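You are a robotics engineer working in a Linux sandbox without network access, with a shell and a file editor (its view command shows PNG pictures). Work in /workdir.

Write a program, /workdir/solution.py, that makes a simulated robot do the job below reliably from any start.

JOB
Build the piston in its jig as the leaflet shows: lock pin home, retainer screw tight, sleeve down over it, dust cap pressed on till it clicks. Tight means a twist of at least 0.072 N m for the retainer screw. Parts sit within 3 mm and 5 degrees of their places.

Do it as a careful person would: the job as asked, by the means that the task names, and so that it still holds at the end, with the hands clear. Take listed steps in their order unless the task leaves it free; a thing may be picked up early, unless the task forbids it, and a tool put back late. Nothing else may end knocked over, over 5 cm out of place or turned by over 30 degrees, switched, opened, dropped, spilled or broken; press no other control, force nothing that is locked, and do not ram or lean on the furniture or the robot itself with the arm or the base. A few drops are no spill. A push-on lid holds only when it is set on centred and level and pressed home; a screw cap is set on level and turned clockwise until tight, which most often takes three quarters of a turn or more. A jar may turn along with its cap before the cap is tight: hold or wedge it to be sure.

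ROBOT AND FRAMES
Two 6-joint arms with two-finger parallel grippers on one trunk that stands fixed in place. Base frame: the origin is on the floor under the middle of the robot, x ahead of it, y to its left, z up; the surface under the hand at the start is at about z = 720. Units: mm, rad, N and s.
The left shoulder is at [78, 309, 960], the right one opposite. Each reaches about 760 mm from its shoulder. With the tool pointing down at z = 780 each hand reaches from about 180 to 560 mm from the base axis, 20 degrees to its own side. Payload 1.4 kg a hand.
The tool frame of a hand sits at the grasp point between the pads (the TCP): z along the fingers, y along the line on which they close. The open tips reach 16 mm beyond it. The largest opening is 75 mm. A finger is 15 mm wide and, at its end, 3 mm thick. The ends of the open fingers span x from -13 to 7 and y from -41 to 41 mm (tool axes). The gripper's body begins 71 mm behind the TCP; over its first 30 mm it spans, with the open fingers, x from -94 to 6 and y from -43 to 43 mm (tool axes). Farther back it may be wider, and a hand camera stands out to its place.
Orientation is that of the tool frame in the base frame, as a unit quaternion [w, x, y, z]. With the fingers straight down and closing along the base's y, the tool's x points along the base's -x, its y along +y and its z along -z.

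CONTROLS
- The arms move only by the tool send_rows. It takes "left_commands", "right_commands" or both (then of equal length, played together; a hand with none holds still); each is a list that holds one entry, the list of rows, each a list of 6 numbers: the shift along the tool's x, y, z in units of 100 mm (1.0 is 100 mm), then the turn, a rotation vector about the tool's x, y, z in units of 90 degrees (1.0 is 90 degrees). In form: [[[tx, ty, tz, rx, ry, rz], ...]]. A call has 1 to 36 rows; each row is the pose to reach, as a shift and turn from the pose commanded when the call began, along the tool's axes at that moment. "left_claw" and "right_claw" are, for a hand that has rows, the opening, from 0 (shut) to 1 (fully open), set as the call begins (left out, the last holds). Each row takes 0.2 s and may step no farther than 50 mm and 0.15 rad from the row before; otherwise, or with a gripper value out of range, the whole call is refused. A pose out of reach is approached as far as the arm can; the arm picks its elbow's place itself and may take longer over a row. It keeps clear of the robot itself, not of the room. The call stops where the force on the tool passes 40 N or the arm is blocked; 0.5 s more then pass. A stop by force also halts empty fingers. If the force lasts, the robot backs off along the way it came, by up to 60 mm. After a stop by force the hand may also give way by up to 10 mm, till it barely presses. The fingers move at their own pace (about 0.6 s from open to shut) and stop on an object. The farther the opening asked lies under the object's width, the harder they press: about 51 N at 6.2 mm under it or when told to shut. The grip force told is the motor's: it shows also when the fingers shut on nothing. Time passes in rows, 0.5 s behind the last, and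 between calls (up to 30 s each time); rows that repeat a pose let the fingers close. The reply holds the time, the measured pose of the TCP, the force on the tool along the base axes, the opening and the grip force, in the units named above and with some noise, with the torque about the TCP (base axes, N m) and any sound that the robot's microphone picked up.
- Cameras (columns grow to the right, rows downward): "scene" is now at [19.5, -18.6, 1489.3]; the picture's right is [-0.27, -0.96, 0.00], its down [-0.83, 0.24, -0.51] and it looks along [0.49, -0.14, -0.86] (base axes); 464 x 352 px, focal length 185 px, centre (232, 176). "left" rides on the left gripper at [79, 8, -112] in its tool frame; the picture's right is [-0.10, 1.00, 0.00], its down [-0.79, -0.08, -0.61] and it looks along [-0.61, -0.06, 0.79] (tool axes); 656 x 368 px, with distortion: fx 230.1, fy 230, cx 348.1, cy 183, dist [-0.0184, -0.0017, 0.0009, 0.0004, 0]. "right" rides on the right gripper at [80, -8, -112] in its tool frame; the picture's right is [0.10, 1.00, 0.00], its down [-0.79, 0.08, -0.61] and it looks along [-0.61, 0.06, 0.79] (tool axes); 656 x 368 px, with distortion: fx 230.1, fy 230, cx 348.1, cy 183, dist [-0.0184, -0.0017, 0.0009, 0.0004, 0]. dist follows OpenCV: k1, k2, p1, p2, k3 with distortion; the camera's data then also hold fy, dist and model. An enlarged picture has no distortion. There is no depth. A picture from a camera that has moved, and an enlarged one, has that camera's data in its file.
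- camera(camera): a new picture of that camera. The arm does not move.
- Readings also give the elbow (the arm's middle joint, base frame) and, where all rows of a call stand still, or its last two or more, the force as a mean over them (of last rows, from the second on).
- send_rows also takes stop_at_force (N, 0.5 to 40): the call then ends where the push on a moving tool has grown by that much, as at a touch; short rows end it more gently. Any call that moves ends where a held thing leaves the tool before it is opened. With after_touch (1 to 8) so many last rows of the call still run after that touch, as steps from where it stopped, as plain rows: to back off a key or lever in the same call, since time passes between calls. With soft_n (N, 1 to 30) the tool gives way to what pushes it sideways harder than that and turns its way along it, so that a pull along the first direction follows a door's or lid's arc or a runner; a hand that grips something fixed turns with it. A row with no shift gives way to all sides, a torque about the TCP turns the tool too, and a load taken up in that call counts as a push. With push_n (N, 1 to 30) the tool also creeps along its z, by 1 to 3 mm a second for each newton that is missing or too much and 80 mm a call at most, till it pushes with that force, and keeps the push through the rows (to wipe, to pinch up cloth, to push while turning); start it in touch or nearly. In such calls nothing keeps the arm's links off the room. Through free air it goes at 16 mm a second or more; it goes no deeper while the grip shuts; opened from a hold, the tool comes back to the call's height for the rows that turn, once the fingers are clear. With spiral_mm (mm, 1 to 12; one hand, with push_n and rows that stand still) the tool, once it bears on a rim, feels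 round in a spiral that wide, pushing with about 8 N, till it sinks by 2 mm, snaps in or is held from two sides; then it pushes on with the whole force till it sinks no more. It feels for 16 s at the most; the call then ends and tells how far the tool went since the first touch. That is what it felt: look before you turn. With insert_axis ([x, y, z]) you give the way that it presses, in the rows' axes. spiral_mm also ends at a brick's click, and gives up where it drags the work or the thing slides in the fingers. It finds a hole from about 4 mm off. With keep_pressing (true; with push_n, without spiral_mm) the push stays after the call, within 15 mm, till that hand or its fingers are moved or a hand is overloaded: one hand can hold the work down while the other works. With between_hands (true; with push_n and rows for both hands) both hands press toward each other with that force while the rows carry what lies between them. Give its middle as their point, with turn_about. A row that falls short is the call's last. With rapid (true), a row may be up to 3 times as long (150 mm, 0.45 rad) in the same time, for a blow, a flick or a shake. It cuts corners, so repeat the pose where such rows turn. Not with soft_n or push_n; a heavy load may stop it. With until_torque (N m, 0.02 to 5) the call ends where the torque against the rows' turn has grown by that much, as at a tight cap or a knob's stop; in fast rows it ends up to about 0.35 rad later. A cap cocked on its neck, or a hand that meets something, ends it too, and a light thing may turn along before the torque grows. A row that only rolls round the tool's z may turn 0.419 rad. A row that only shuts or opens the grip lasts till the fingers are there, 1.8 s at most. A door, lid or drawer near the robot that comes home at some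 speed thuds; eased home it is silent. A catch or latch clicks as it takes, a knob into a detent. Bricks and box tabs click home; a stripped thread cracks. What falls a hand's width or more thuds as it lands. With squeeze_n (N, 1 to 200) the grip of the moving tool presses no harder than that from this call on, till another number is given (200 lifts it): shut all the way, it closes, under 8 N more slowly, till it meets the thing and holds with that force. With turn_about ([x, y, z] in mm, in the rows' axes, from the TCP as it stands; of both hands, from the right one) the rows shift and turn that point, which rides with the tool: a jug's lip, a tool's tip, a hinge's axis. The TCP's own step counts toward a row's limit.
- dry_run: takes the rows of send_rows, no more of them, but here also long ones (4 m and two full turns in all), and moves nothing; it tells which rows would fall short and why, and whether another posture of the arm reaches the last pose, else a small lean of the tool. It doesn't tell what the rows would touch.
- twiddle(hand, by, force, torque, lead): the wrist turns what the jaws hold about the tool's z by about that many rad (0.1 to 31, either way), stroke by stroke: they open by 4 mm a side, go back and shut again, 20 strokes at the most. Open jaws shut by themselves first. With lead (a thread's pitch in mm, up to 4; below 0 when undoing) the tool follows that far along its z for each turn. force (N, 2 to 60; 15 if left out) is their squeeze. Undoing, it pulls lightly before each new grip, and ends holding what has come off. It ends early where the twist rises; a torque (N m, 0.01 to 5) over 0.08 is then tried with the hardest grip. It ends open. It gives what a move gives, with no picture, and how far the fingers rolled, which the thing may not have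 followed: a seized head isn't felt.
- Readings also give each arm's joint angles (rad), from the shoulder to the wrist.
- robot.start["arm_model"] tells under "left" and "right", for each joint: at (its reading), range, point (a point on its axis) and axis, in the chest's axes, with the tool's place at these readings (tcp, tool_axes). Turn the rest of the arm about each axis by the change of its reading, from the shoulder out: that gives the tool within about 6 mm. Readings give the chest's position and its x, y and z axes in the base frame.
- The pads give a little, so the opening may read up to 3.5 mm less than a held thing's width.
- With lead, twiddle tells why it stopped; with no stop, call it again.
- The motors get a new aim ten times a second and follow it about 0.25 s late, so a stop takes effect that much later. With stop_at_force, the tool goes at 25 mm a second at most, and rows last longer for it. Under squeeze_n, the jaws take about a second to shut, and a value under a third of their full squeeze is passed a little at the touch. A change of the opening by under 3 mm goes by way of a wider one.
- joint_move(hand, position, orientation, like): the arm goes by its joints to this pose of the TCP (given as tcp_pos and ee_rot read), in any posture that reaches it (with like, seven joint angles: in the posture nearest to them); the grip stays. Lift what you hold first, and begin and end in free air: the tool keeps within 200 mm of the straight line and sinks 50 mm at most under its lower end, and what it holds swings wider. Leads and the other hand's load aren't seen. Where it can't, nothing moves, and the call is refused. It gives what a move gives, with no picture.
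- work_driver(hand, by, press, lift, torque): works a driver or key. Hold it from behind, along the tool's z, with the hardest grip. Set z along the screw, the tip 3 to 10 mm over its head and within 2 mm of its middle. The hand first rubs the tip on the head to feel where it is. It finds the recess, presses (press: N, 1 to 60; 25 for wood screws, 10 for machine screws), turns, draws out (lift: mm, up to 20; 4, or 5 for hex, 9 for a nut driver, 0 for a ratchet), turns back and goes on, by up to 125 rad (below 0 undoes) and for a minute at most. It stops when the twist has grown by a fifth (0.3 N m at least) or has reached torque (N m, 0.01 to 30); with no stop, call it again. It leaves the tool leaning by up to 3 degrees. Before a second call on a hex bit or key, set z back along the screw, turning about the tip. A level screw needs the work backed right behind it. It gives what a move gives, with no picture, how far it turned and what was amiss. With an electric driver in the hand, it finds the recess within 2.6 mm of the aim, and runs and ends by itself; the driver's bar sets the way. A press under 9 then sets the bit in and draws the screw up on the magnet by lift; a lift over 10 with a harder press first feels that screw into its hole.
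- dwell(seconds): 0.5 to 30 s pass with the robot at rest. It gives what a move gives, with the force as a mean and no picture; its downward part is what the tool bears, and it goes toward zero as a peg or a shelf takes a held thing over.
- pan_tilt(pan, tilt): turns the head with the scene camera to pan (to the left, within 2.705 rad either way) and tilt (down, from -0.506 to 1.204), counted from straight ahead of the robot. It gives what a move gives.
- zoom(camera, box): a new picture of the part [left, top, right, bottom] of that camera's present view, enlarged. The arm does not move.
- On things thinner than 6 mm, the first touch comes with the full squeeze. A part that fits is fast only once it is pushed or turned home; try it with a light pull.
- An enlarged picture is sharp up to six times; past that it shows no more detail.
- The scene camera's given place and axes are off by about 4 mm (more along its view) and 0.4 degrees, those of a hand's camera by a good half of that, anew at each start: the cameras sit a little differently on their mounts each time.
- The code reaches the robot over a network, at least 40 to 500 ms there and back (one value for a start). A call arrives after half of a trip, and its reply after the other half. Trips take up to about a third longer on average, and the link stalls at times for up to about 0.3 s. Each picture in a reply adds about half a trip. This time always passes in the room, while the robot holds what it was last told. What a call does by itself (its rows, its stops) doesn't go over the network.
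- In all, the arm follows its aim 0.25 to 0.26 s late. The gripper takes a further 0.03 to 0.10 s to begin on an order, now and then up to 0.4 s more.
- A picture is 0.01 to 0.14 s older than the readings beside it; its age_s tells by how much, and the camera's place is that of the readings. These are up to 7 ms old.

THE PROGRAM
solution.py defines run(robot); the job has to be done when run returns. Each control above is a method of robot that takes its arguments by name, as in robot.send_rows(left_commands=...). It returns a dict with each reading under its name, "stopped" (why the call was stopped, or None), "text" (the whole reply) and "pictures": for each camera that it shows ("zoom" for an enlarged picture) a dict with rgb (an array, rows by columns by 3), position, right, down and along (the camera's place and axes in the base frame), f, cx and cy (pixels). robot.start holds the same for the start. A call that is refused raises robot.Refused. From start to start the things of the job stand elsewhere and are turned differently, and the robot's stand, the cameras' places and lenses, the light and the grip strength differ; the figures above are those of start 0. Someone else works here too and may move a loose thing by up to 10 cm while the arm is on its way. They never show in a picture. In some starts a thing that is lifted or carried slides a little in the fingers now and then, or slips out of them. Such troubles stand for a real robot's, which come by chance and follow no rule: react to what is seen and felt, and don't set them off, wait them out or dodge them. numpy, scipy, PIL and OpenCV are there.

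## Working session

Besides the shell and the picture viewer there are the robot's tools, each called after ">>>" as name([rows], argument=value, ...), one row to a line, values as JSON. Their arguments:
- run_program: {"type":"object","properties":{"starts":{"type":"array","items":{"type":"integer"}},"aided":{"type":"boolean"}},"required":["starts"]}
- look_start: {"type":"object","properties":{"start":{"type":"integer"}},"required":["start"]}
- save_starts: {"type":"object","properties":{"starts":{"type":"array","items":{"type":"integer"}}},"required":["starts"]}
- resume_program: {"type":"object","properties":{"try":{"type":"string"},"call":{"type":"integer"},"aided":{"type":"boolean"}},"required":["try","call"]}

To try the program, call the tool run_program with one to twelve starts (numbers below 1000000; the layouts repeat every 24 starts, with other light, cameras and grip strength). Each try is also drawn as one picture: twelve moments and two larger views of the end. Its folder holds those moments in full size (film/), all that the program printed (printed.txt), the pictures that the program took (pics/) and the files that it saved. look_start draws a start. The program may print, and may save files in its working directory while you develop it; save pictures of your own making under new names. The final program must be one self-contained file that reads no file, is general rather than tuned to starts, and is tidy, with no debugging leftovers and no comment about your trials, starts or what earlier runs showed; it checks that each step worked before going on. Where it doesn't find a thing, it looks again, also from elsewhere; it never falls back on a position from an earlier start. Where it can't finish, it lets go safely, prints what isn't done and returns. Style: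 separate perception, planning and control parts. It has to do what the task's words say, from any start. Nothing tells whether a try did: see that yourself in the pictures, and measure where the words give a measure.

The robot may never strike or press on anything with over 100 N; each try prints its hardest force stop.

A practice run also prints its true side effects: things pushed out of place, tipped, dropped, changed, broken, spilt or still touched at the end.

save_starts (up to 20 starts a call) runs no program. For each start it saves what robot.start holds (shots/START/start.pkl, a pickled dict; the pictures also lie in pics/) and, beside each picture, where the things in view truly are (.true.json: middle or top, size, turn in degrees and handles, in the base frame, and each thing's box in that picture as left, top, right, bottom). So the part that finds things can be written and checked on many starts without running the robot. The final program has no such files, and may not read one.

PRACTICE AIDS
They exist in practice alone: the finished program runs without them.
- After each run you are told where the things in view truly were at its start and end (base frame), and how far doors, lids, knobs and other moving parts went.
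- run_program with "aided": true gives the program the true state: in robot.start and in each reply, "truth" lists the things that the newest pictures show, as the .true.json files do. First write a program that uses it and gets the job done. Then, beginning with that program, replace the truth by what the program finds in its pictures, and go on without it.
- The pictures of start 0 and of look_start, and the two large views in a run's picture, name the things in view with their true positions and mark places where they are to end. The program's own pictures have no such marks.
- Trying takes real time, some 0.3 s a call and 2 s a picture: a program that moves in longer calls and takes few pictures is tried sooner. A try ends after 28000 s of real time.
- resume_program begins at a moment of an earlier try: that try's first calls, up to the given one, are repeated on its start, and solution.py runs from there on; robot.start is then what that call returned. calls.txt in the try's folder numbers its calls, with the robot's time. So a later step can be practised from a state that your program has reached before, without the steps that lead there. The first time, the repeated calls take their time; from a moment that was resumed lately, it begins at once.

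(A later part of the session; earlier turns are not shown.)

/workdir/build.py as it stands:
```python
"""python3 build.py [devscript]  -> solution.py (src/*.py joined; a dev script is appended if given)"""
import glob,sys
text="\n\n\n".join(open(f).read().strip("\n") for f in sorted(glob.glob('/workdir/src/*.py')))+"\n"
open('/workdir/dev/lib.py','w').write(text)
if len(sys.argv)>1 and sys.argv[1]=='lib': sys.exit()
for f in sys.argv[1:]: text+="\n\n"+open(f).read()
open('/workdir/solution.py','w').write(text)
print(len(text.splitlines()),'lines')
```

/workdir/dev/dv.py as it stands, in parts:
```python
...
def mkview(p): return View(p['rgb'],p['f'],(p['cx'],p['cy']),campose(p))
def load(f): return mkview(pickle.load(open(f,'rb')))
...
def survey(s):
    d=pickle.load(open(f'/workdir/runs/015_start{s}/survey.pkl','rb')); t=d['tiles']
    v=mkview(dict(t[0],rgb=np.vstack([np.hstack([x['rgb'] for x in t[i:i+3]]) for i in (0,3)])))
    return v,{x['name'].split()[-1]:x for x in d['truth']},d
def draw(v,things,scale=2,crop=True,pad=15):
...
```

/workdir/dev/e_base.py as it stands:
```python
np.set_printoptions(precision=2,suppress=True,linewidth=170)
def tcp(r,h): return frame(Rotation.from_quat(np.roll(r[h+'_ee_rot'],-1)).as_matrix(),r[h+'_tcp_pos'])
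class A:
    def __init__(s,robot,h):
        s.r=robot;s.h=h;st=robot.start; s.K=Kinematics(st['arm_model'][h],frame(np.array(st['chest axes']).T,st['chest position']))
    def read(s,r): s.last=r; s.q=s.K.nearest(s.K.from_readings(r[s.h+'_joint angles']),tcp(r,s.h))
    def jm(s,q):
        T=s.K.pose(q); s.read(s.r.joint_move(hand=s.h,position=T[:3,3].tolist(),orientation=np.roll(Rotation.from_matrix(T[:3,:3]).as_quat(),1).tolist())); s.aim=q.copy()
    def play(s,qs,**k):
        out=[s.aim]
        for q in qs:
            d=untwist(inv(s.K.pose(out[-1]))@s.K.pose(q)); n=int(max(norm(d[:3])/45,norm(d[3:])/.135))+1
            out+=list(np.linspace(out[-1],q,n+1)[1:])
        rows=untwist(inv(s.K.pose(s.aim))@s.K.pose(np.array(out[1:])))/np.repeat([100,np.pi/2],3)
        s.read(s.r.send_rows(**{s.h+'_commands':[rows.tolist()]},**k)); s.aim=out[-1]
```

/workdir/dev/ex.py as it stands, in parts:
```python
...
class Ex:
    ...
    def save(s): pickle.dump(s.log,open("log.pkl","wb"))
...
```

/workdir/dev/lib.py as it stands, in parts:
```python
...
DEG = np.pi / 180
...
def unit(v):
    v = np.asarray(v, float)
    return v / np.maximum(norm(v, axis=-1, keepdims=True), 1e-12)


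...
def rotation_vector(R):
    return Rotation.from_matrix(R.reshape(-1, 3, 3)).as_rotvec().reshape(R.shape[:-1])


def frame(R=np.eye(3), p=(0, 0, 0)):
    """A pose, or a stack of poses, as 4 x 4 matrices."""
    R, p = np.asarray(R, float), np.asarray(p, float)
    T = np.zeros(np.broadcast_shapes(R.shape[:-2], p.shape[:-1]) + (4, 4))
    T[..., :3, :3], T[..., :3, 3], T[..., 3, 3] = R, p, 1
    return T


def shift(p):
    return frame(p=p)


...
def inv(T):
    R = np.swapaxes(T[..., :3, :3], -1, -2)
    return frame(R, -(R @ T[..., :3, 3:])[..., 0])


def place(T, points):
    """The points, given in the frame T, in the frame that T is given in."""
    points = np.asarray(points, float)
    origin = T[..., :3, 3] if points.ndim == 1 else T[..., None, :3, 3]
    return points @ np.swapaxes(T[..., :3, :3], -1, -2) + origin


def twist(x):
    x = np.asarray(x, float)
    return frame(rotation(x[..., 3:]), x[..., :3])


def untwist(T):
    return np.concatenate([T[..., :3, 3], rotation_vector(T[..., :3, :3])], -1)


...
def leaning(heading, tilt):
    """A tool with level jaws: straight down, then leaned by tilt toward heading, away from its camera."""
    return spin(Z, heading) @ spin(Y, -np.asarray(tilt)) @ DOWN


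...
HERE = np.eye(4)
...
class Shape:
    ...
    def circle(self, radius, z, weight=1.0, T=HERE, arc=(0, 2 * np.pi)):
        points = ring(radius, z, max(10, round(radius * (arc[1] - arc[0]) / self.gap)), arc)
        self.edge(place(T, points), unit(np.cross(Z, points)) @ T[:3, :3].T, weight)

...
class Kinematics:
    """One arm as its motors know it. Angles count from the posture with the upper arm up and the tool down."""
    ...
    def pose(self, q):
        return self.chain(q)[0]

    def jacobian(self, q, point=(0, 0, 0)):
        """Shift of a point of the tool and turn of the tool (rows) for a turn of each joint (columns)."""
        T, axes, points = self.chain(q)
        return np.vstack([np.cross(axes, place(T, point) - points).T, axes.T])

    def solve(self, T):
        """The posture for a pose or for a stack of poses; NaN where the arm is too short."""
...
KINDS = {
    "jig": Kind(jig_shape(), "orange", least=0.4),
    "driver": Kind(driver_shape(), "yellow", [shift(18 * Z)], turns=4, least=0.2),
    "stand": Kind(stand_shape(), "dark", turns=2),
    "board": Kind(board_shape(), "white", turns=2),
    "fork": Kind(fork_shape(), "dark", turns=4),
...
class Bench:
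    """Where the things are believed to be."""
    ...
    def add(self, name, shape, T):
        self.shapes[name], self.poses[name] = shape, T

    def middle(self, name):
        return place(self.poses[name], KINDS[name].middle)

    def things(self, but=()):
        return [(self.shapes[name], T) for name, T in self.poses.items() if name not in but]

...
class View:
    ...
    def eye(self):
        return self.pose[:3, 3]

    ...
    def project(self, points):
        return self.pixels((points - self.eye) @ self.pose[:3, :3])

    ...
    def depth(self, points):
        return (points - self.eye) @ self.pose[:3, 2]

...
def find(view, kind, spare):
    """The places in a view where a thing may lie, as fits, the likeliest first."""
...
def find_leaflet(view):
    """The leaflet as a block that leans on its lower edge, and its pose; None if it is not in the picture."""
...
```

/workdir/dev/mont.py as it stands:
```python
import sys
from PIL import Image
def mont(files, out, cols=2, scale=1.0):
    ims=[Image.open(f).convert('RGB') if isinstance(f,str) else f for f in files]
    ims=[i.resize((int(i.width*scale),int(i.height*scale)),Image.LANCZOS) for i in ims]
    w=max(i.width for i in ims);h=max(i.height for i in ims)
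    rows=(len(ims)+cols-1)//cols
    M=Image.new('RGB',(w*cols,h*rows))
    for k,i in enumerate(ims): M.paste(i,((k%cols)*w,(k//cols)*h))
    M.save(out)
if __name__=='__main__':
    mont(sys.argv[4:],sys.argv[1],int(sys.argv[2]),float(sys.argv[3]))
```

View /tmp/a.png

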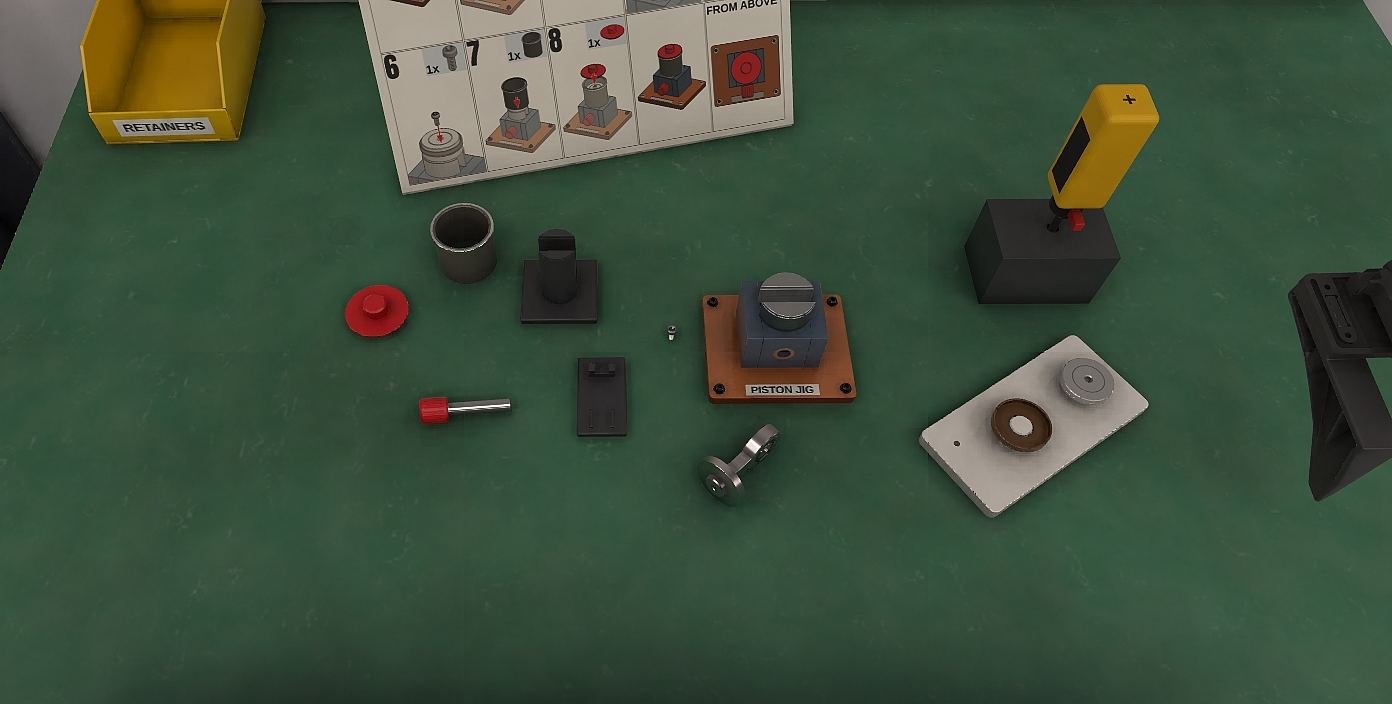

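```bash
cd /workdir/dev; cat > t5.py <<'E'
from dv import *
import sys
ORDER=['jig','driver','stand','board','fork','rest','cap','sleeve','pin','seal','retainer','rod','screw']
ims=[]
for s in map(int,sys.argv[1:]):
    v,t,d=survey(s); b=Bench(); t0=time.time()
    lf=find_leaflet(v)
    if lf: b.add('leaflet',*lf)
    out=[]
    for n in ORDER:
        v.screens=b.things()
        F=find(v,KINDS[n],b.things(but=('board',) if n in('seal','retainer') else ()))
        if F:
            b.poses[n]=F[0].pose
            e=''
            if n in t: e=' err %s'%(b.middle(n)-t[n]['centre']).round(0)
            out.append(f"{n} {[round(float(f.score),2) for f in F[:3]]}{e}")
        else: out.append(n+' NONE')
    print(s,'%.1fs'%(time.time()-t0),lf is not None,' | '.join(out))
    v.screens=[]
    ims.append(draw(v,b.things(),1,False))
mont(ims,'/tmp/a.png',1)
E
python3 t5.py 0 1
```

```text
0 19.8s True jig [0.63] | driver [0.48, 0.3] | stand [0.78, 0.33] | board [0.5] err [ 7. -7. -7.] | fork [0.74, 0.31] | rest [0.73] | cap [0.69] err [ 4. -2. -1.] | sleeve [0.65] err [ 5. -1.  0.] | pin [0.4] err [ 1. -4.  0.] | seal [0.62] err [ 8. -7.  0.] | retainer [0.62, 0.33, 0.3] err [ 8. -8. -0.] | rod [0.57, 0.53, 0.51] err [404. 579.  -2.] | screw [0.63, 0.6, 0.53] err [-106.  -79.   -4.]
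1 26.3s True jig [0.6] | driver [0.25, 0.22] | stand [0.74] | board [0.69] err [ 4.  1. -7.] | fork [0.69, 0.36] | rest [0.73] | cap [0.67] err [ 4. -0. -2.] | sleeve [0.69] err [ 4. -1. -0.] | pin [0.66] err [4. 1. 0.] | seal [0.52] err [5. 1. 0.] | retainer [0.58] err [ 5.  1. -0.] | rod [0.63, 0.38, 0.31] err [ 5. -0. -0.] | screw [0.67, 0.49, 0.44]
```

View /tmp/a.png

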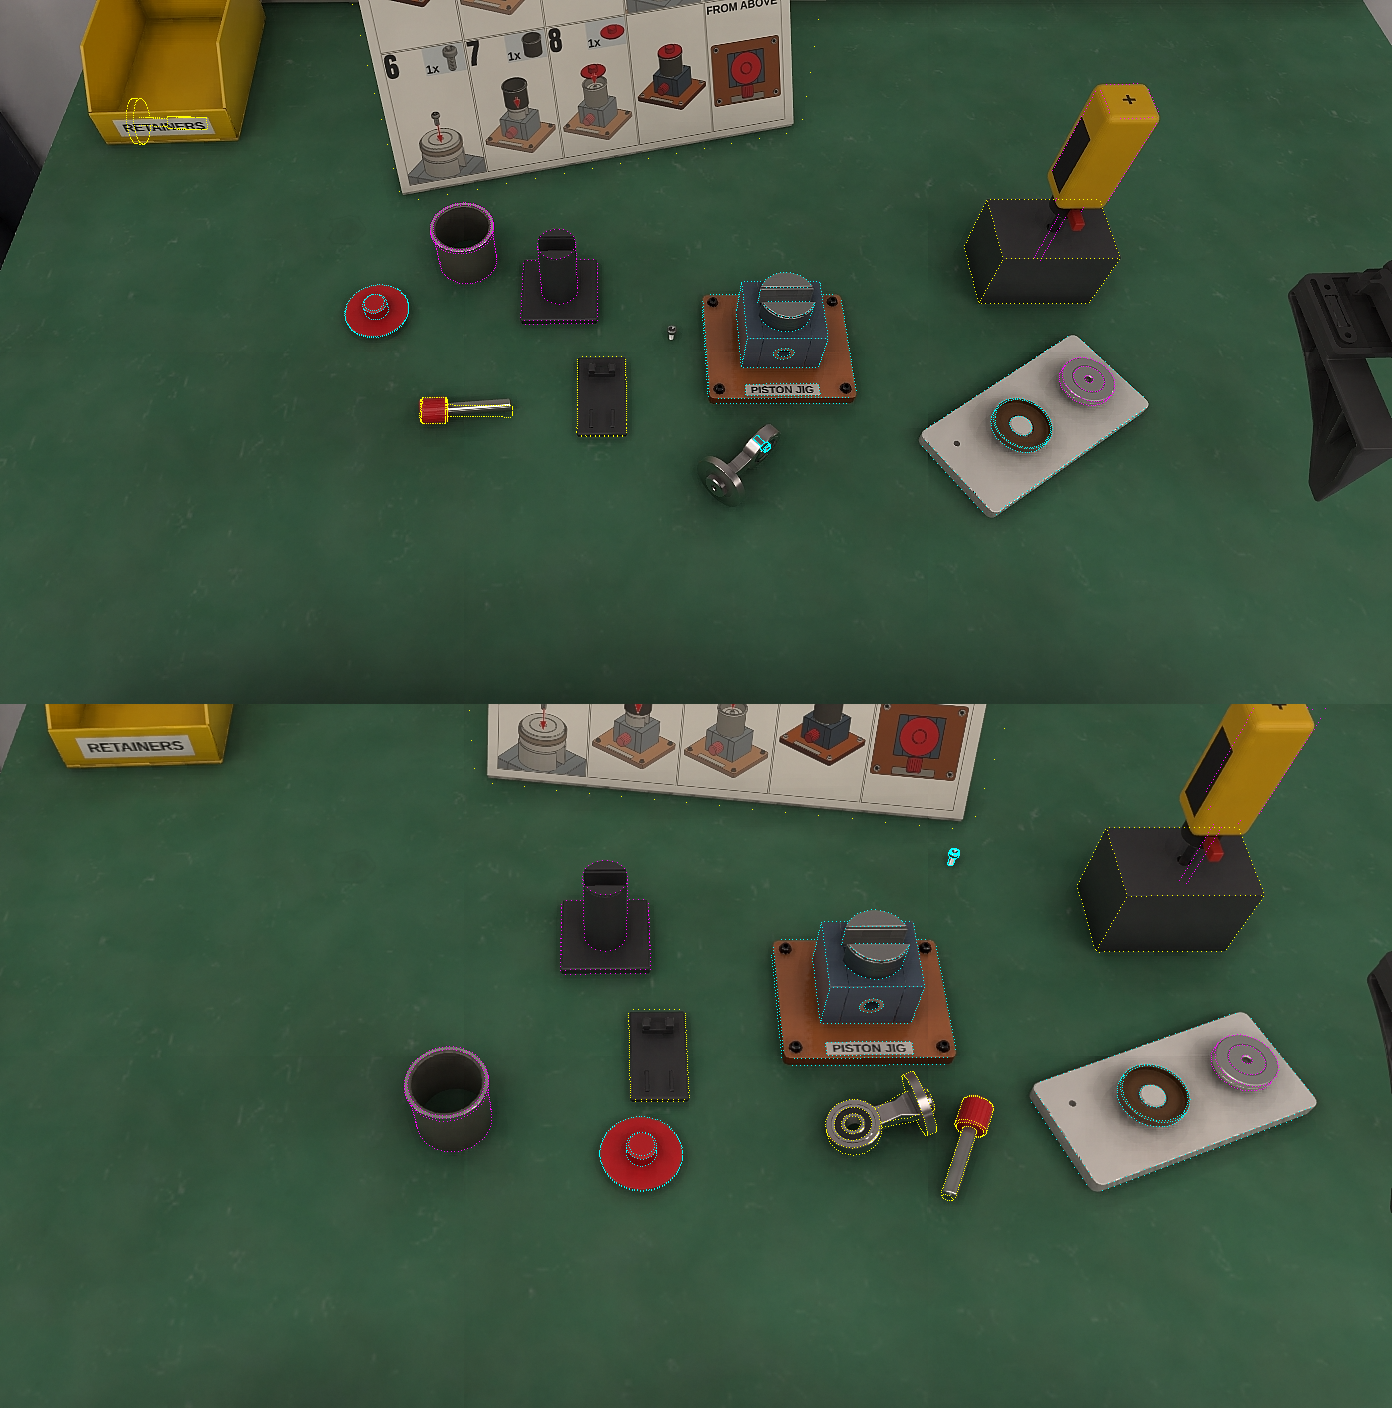

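```bash
cd /workdir; cat > dev/e_single.py <<'E'
import pickle
BAND=np.array([0.2,1.3,0.8,0.7,0.75,0.65])*DEG
def run(robot):
    rng=np.random.default_rng(0)
    l=A(robot,'left'); l.jm(l.K.solve(shift([380,200,950])@leaning(-0.9,50*DEG)))
    a=A(robot,'right'); q0=a.K.solve(shift([480,-150,880])@leaning(0.3,30*DEG)); a.jm(q0)
    pics={}
    for k in ('left','right','scene'): pics[k]=robot.camera(camera=k)['pictures'][k]
    pics['q']=(l.q.copy(),a.q.copy()); pics['start']=robot.start
    pickle.dump(pics,open('pics.pkl','wb'))
    # bias and band
    e=[]
    for d in (1,-1,1,-1):
        a.play([q0-d*3*DEG]*2+list(np.linspace(q0-d*3*DEG,q0+d*BAND,9)))
        e.append(a.aim-a.q); print('lag',(a.aim-a.q)/DEG)
    bias=np.mean(e,0); band=(e[0]+e[2]-e[1]-e[3])/4
    print('bias',bias/DEG,'band',band/DEG)
    a.play([a.q+bias]*2)
    for j in (0,1,2,3,5):
        for back,n in ((1.0,5),(1.0,2),(2.0,8),(0.6,8)):
            errs=[];oth=[]
            for k in range(6):
                q=a.q.copy(); goal=q0[j]+rng.uniform(-.25,.25)*DEG
                rows=np.tile(q+bias,(n+3,1))
                rows[:2,j]=goal+bias[j]-band[j]-back*DEG
                rows[2:,j]=goal+bias[j]+band[j]+np.linspace(-back*DEG,0,n+1)
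                a.play(list(rows))
                errs.append((a.q[j]-goal)/DEG); d=(a.q-q)/DEG; d[j]=0; oth.append(d)
            print(j,back,n,'err',np.array(errs),'sd %.3f'%np.std(errs,ddof=1),'others',np.abs(oth).max(0))
        a.play([a.q+bias]*2)
    q=a.q.copy(); a.read(robot.dwell(seconds=10)); print('creep',(a.q-q)/DEG)
E
python3 build.py dev/e_base.py dev/e_single.py
```

```text
912 lines
```

>>> run_program(starts=[4])

```text
start 4: the program ran to its end; ended at 335 s after 136 calls; force stops 0; side effects: none; picture: runs/016_start4/film.png
truly, at the start (base frame, mm): piston rod middle [714.0, 178.0, 741.0], turned -143.0 degrees; lock pin middle [397.0, -10.0, 729.0], turned -172.0 degrees; cup seal middle [416.0, -287.0, 745.0], turned -97.0 degrees; cup retainer middle [407.0, -366.0, 745.0], turned -97.0 degrees; flanged sleeve middle [473.0, 316.0, 746.0], turned -46.0 degrees; retainer screw middle [522.0, -408.0, 728.0], turned 131.0 degrees; dust cap middle [468.0, 115.0, 730.0], turned 26.0 degrees; white seal board middle [413.0, -312.0, 733.0], turned -97.0 degrees; electric cross screwdriver middle [599.0, -350.0, 879.0], turned -90.0 degrees; way bar (green end pushed in: it drives in; red: o middle [594.0, -350.0, 828.0], slid to 5.0 (shut -5.0, open 5.0); electric cross screwdriver shaft middle [600.0, -350.0, 775.0], turned to -0.0 degrees (shut 0.0, open 360.0)
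truly, at the end (base frame, mm): piston rod middle [714.0, 178.0, 741.0], turned -143.0 degrees; lock pin middle [397.0, -10.0, 729.0], turned -172.0 degrees; cup seal middle [416.0, -287.0, 745.0], turned -97.0 degrees; cup retainer middle [407.0, -366.0, 745.0], turned -97.0 degrees; flanged sleeve middle [473.0, 316.0, 746.0], turned -46.0 degrees; dust cap middle [468.0, 115.0, 730.0], turned 26.0 degrees; white seal board middle [413.0, -312.0, 733.0], turned -97.0 degrees; electric cross screwdriver middle [599.0, -350.0, 879.0], turned -90.0 degrees; way bar (green end pushed in: it drives in; red: o middle [594.0, -350.0, 828.0], slid to 5.0 (shut -5.0, open 5.0); electric cross screwdriver shaft middle [600.0, -350.0, 775.0], turned to -0.0 degrees (shut 0.0, open 360.0); leaflet middle [764.0, -146.0, 853.0], turned -90.0 degrees; piston fork middle [580.0, 100.0, 758.0], turned -90.0 degrees
truly, parts that move: way bar (green end pushed in: it drives in; red: o slides from -5 (shut) to 5 (open) mm: 5 at the start, 5 to 5 on the way, 5 at the end; electric cross screwdriver shaft turns from 0 (shut) to 360 (open) degrees: -0 at the start, -0 to -0 on the way, -0 at the end
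lag [0.36 1.25 0.41 0.84 0.38 0.6 ]
lag [-0.21 -1.44 -1.02 -0.61 -0.76 -0.83]
lag [0.34 1.25 0.13 1.13 0.38 0.63]
lag [-0.07 -1.41 -0.74 -0.78 -0.71 -0.94]
bias [ 0.11 -0.09 -0.3   0.14 -0.18 -0.14] band [0.25 1.34 0.57 0.84 0.56 0.75]
0 1.0 5 err [-0.04 -0.02  0.01 -0.    0.13  0.04] sd 0.063 others [0.   0.05 0.08 0.05 0.05 0.06]
0 1.0 2 err [ 0.14  0.02  0.01 -0.03 -0.1  -0.01] sd 0.079 others [0.   0.05 0.06 0.08 0.07 0.04]
0 2.0 8 err [-0.05  0.14  0.18 -0.04 -0.03 -0.04] sd 0.107 others [0.   0.03 0.06 0.05 0.04 0.04]
0 0.6 8 err [0.08 0.09 0.04 0.09 0.17 0.18] sd 0.055 others [0.   0.04 0.03 0.03 0.08 0.08]
1 1.0 5 err [0.01 0.32 0.34 0.1  0.07 0.17] sd 0.136 others [0.06 0.   0.05 0.07 0.07 0.05]
1 1.0 2 err [-0.04  0.27  0.39  0.37 -0.09  0.03] sd 0.214 others [0.07 0.   0.02 0.03 0.12 0.03]
1 2.0 8 err [0.23 0.   0.12 0.02 0.4  0.02] sd 0.158 others [0.08 0.   0.09 0.04 0.05 0.02]
1 0.6 8 err [0.16 0.33 0.21 0.04 0.25 0.08] sd 0.109 others [0.02 0.   0.06 0.05 0.02 0.05]
2 1.0 5 err [-0.32 -0.41  0.15 -0.16 -0.02 -0.38] sd 0.223 others [0.04 0.04 0.   0.03 0.06 0.04]
2 1.0 2 err [-0.29 -0.01 -0.49 -0.23 -0.56 -0.58] sd 0.224 others [0.1  0.04 0.   0.07 0.09 0.04]
2 2.0 8 err [-0.4  -0.25 -0.09 -0.15 -0.58 -0.23] sd 0.180 others [0.03 0.03 0.   0.03 0.05 0.05]
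2 0.6 8 err [-0.17 -0.22 -0.11 -0.01 -0.21 -0.13] sd 0.080 others [0.14 0.06 0.   0.03 0.1  0.05]
3 1.0 5 err [ 0.3   0.09 -0.11  0.13  0.32  0.25] sd 0.165 others [0.06 0.02 0.05 0.   0.05 0.02]
3 1.0 2 err [-0.25 -0.11  0.25  0.1   0.27  0.33] sd 0.231 others [0.04 0.03 0.05 0.   0.03 0.04]
3 2.0 8 err [ 0.   -0.05 -0.02 -0.05  0.28 -0.23] sd 0.167 others [0.04 0.03 0.03 0.   0.03 0.05]
3 0.6 8 err [ 0.32  0.46  0.43  0.08 -0.16  0.34] sd 0.238 others [0.07 0.04 0.05 0.   0.02 0.05]
5 1.0 5 err [-0.11 -0.07 -0.14 -0.12 -0.12 -0.2 ] sd 0.043 others [0.04 0.02 0.05 0.04 0.05 0.  ]
5 1.0 2 err [-0.13 -0.15 -0.14 -0.23 -0.09 -0.14] sd 0.045 others [0.03 0.01 0.03 0.03 0.04 0.  ]
5 2.0 8 err [ 0.08 -0.05 -0.06 -0.17 -0.06 -0.13] sd 0.085 others [0.07 0.02 0.06 0.04 0.02 0.  ]
5 0.6 8 err [-0.09 -0.3  -0.15  0.11  0.07  0.17] sd 0.180 others [0.12 0.04 0.03 0.03 0.08 0.  ]
creep [ 0.03 -0.04  0.06 -0.03 -0.07 -0.01]
```

```bash
cd /workdir/dev; cat > t6.py <<'E'
from dv import *
d=pickle.load(open('/workdir/runs/016_start4/pics.pkl','rb'))
ims=[Image.fromarray(d[k]['rgb']).resize((d[k]['rgb'].shape[1]*2,d[k]['rgb'].shape[0]*2),Image.BICUBIC) for k in ('left','scene')]
mont(ims,'/tmp/a.png',1)
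st=d['start']
K=Kinematics(st['arm_model']['right'],frame(np.array(st['chest axes']).T,st['chest position']))
print(K.base,K.links,K.reach,K.low/DEG,K.high/DEG)
E
python3 t6.py; cat ../runs/016_start4/calls.txt | head -12
```

```text
[  59.9 -300.     0. ] [[ 19.97   0.   960.1 ]
 [ -0.     0.   264.  ]
 [244.98  -0.    60.07]
 [  0.07   0.   -74.04]] [ 44.02  -0.   166.29] [-148.  -88.  -88. -178.  -88. -118.] [173. 118.  85.  -2.  88. 118.]
1 1.4 s joint_move
2 2.9 s joint_move
3 3.1 s camera
4 3.5 s camera
5 3.8 s camera
6 7.1 s send_rows
7 10.2 s send_rows
8 13.3 s send_rows
9 16.6 s send_rows
10 17.8 s send_rows
11 20.1 s send_rows
12 22.4 s send_rows
```

View /tmp/a.png

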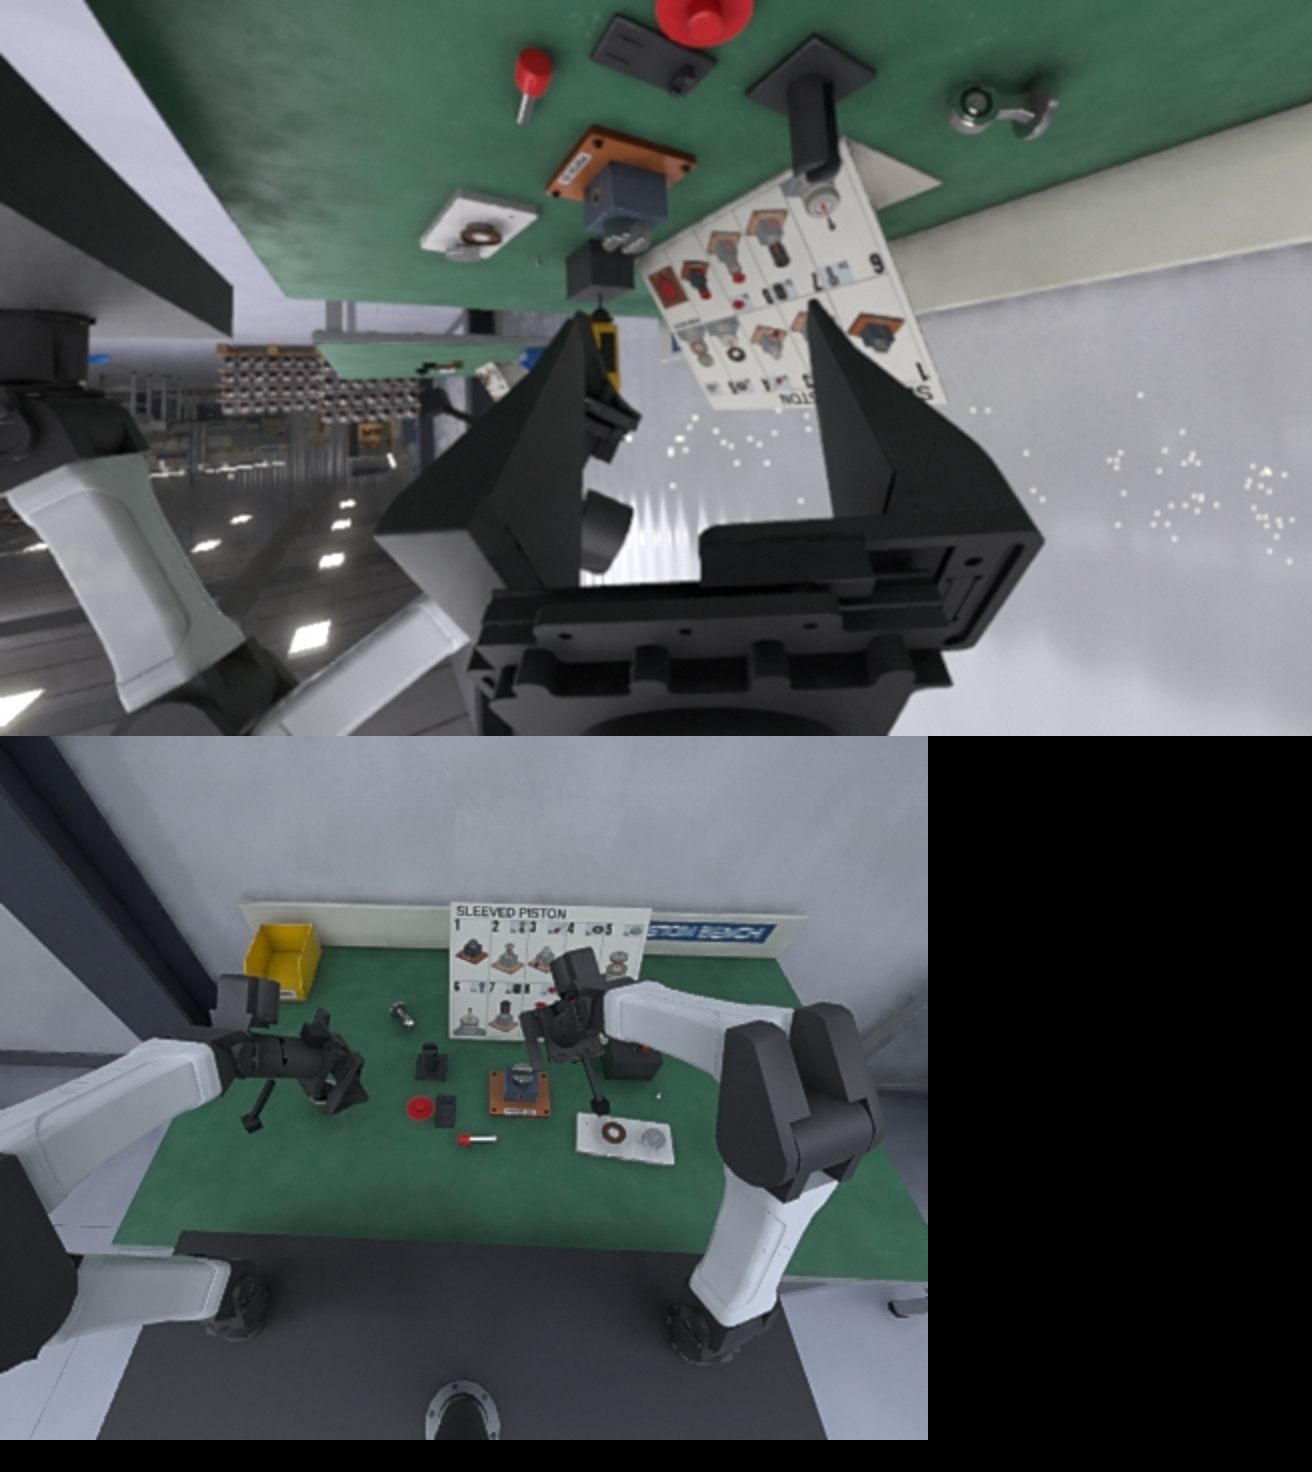

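View /workdir/runs/016_start4/film.png

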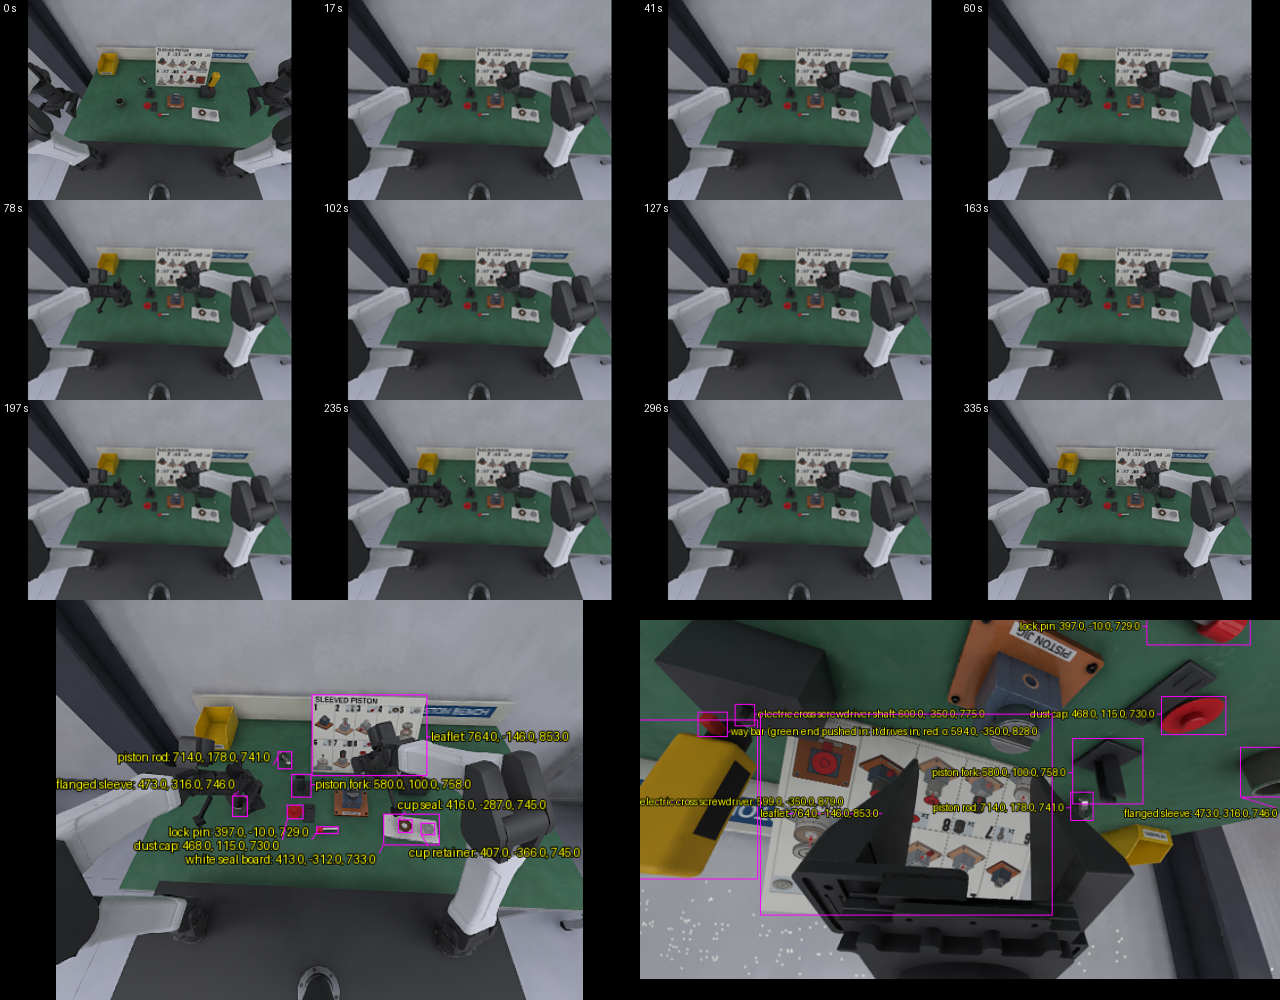

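```bash
cd /workdir; cat > src/24_arm_model.py <<'E'
def hand_balls(opening):
    """Balls (x, y, z, radius) that cover a hand, in the tool's frame; the fingertips are covered closely."""
    balls = [[x, y, -88, 24] for x in (-76, -44, -12) for y in (-26, 26)]
    balls += [[-44, 0, z, 36] for z in (-115, -145)] + [[80, 0, -115, 19], [48, 0, -122, 11], [18, 0, -128, 11]]
    for side in (-1, 1):
        finger = [[x, 1.3, 14.7, 1.3] for x in (5.3, -0.5, -5.5)] + [[x, 1.9, 9, 1.9] for x in (4.7, -3, -10.5)]
        finger += [[x, 2.6, 2, 2.6] for x in (4, -6, -15)] + [[x, 3.5, -7, 3.5] for x in (3, -9, -21)]
        finger += [[x, 5.5, -18, 5.5] for x in (1, -14, -28)] + [[x, 8, -33, 8] for x in (-1, -19, -37)]
        finger += [[x, 11, -56, 12] for x in (-5, -28, -52)] + [[-72, 7, -64, 9]]
        balls += [[x, side * (opening / 2 + y), z, r] for x, y, z, r in finger]
    return np.array(balls, float)


class ArmModel:
    """Where an arm truly is for given readings. Its errors are learned from the hand's pictures of the jig."""

    SLACK = np.array([0.15, 0.08, 0, 0, 0.09, 0.09]) * DEG
    SAG = np.array([0, 0, 0, 1, 1, 1]) * 5.8e-3 * DEG
    SPREAD = np.r_[np.array([1, 1, 1.2, 2.5, 2.5, 2.5]) * DEG, [15] * 3, [DEG] * 3, [2] * 3, [0.5 * DEG] * 3]
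    SCATTER = np.array([0.06, 0.06, 0.06, 0.1, 0.1, 0.1]) * DEG
    WEIGHT_AT = np.array([-35.0, 0, -110])

    def __init__(self, kinematics, mount):
        self.kinematics, self.mount = kinematics, mount
        self.errors = np.zeros(18)
        self.trim = np.zeros(6)
        self.sights = []

    def chain(self, q, errors=None):
        """The true pose of the tool, and a point on each joint's axis."""
        errors = self.errors + np.r_[self.trim, np.zeros(12)] if errors is None else errors
        T, axes, points = self.kinematics.chain(q)
        lever = np.sum(axes * np.cross(Z, place(T, self.WEIGHT_AT)[..., None, :] - points), -1)
        T, _, points = self.kinematics.chain(q + errors[:6] + self.SAG * lever)
        base = shift(400 * X + 800 * Z) @ twist(errors[6:12]) @ shift(-400 * X - 800 * Z)
        return base @ T @ twist(errors[12:]), place(base, points)

    def tool(self, q):
        return self.chain(q)[0]

    def solve(self, T, rounds=3):
        """The posture that truly brings the tool to a pose, or to each of a stack of poses; NaN if out of reach."""
        q = self.kinematics.solve(T)
        guess = np.where(np.isnan(q), [0, 1, -1, -0.5, 0, 0], q)
        for _ in range(rounds):
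            q = self.kinematics.solve(T @ inv(self.tool(guess)) @ self.kinematics.pose(guess))
            guess = np.where(np.isnan(q), guess, q)
        return q

    def balls(self, q, opening, extra=np.zeros((0, 4))):
        """Centres and radii of the balls that cover the arm, its hand and what that holds."""
        T, points = self.chain(q)
        shoulder, elbow, wrist, neck = (points[..., i, :] for i in (1, 2, 3, 4))
        outward = unit(place(T, [-44, 0, -100]) - neck)
        arm = [(shoulder + t * (elbow - shoulder), 58) for t in (0.3, 0.65, 1)]
        arm += [(elbow + t * (wrist - elbow), r) for t, r in ((0.25, 75), (0.5, 58), (0.75, 45), (1, 42))]
        arm += [(neck + 10 * outward, 45), ((neck + wrist) / 2, 62)]
        hand = np.vstack([hand_balls(opening), extra])
        centres = np.concatenate([np.stack([c for c, _ in arm], -2), place(T, hand[:, :3])], -2)
        return centres, np.r_[[r for _, r in arm], hand[:, 3]]

    def motion(self, q, point):
        """Shift of a point of the room that rides with the tool, and the tool's turn, for a turn of each joint."""
        return self.kinematics.jacobian(q, place(inv(self.tool(q)), point))

    def doubt(self, q, point, scale=1.0):
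        """Covariance of that shift and turn, as the joints' play leaves it."""
        J = self.motion(q, point) * self.SCATTER
        return (J @ J.T + np.diag([0.15] * 3 + [0.0003] * 3) ** 2) * scale ** 2

    def learn(self, q, camera, jig, information):
        """Takes in a camera pose that was measured on the jig, with the information on the jig's apparent pose."""
        covariance = np.linalg.inv(information + 1e-4 * np.eye(6)) + self.doubt(q, jig[:3, 3])
        self.sights.append((q, inv(camera) @ jig, np.linalg.cholesky(np.linalg.inv(covariance)).T))
        postures, seen, roots = (np.array(column) for column in zip(*self.sights))

        def misses(errors):
            off = untwist(inv(jig) @ self.chain(postures, errors)[0] @ self.mount @ seen)
            return (roots @ off[..., None])[..., 0]

        weights = np.ones((len(postures), 1))
        for _ in range(5):
            miss = misses(self.errors)
            J = np.array([((misses(self.errors + 1e-3 * step) - miss) * weights).ravel() for step in np.diag(self.SPREAD)]).T * 1e3
            pull = J.T @ (miss * weights).ravel() + self.errors / self.SPREAD
            self.errors = self.errors - self.SPREAD * np.linalg.solve(J.T @ J + np.eye(18), pull)
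            weights = (1 + (misses(self.errors) ** 2).mean(1, keepdims=True) / 6) ** -0.5
        self.trim = np.zeros(6)
        return np.sqrt((misses(self.errors) ** 2).mean(1))

    def set_true(self, q, T):
        """Trims the joints' errors so that this posture gives that pose of the tool."""
        for _ in range(2):
            A = self.tool(q)
            miss = np.r_[T[:3, 3] - A[:3, 3], rotation_vector(T[:3, :3] @ A[:3, :3].T)]
            weights = np.repeat([10, 500], 3)
            J = self.kinematics.jacobian(q) * weights[:, None]
            self.trim = self.trim + np.linalg.solve(J.T @ J + 1e4 * np.eye(6), J.T @ (miss * weights))
E
python3 build.py lib; cd dev; cat > t6.py <<'E'
from dv import *
d=pickle.load(open('/workdir/runs/016_start4/pics.pkl','rb')); st=d['start']
v=mkview(d['scene']); S=3
im=cv2.resize(v.rgb,None,fx=S,fy=S,interpolation=cv2.INTER_CUBIC)
for h,q in zip(('left','right'),d['q']):
    K=Kinematics(st['arm_model'][h],frame(np.array(st['chest axes']).T,st['chest position'])); M=ArmModel(K,HERE)
    C,R=M.balls(q,75)
    for c,r in zip(C,R):
        u=(v.project(c)+.5)*S; cv2.circle(im,tuple(u.round().astype(int)),int(r*v.focal/v.depth(c)*S),(255,255,0),1)
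    T=M.tool(q); print(M.solve(T)-q)
Image.fromarray(im[200:]).save('/tmp/a.png')
E
python3 t6.py
```

```text
[-0.  0. -0.  0. -0. -0.]
[-0.  0. -0.  0. -0. -0.]
```

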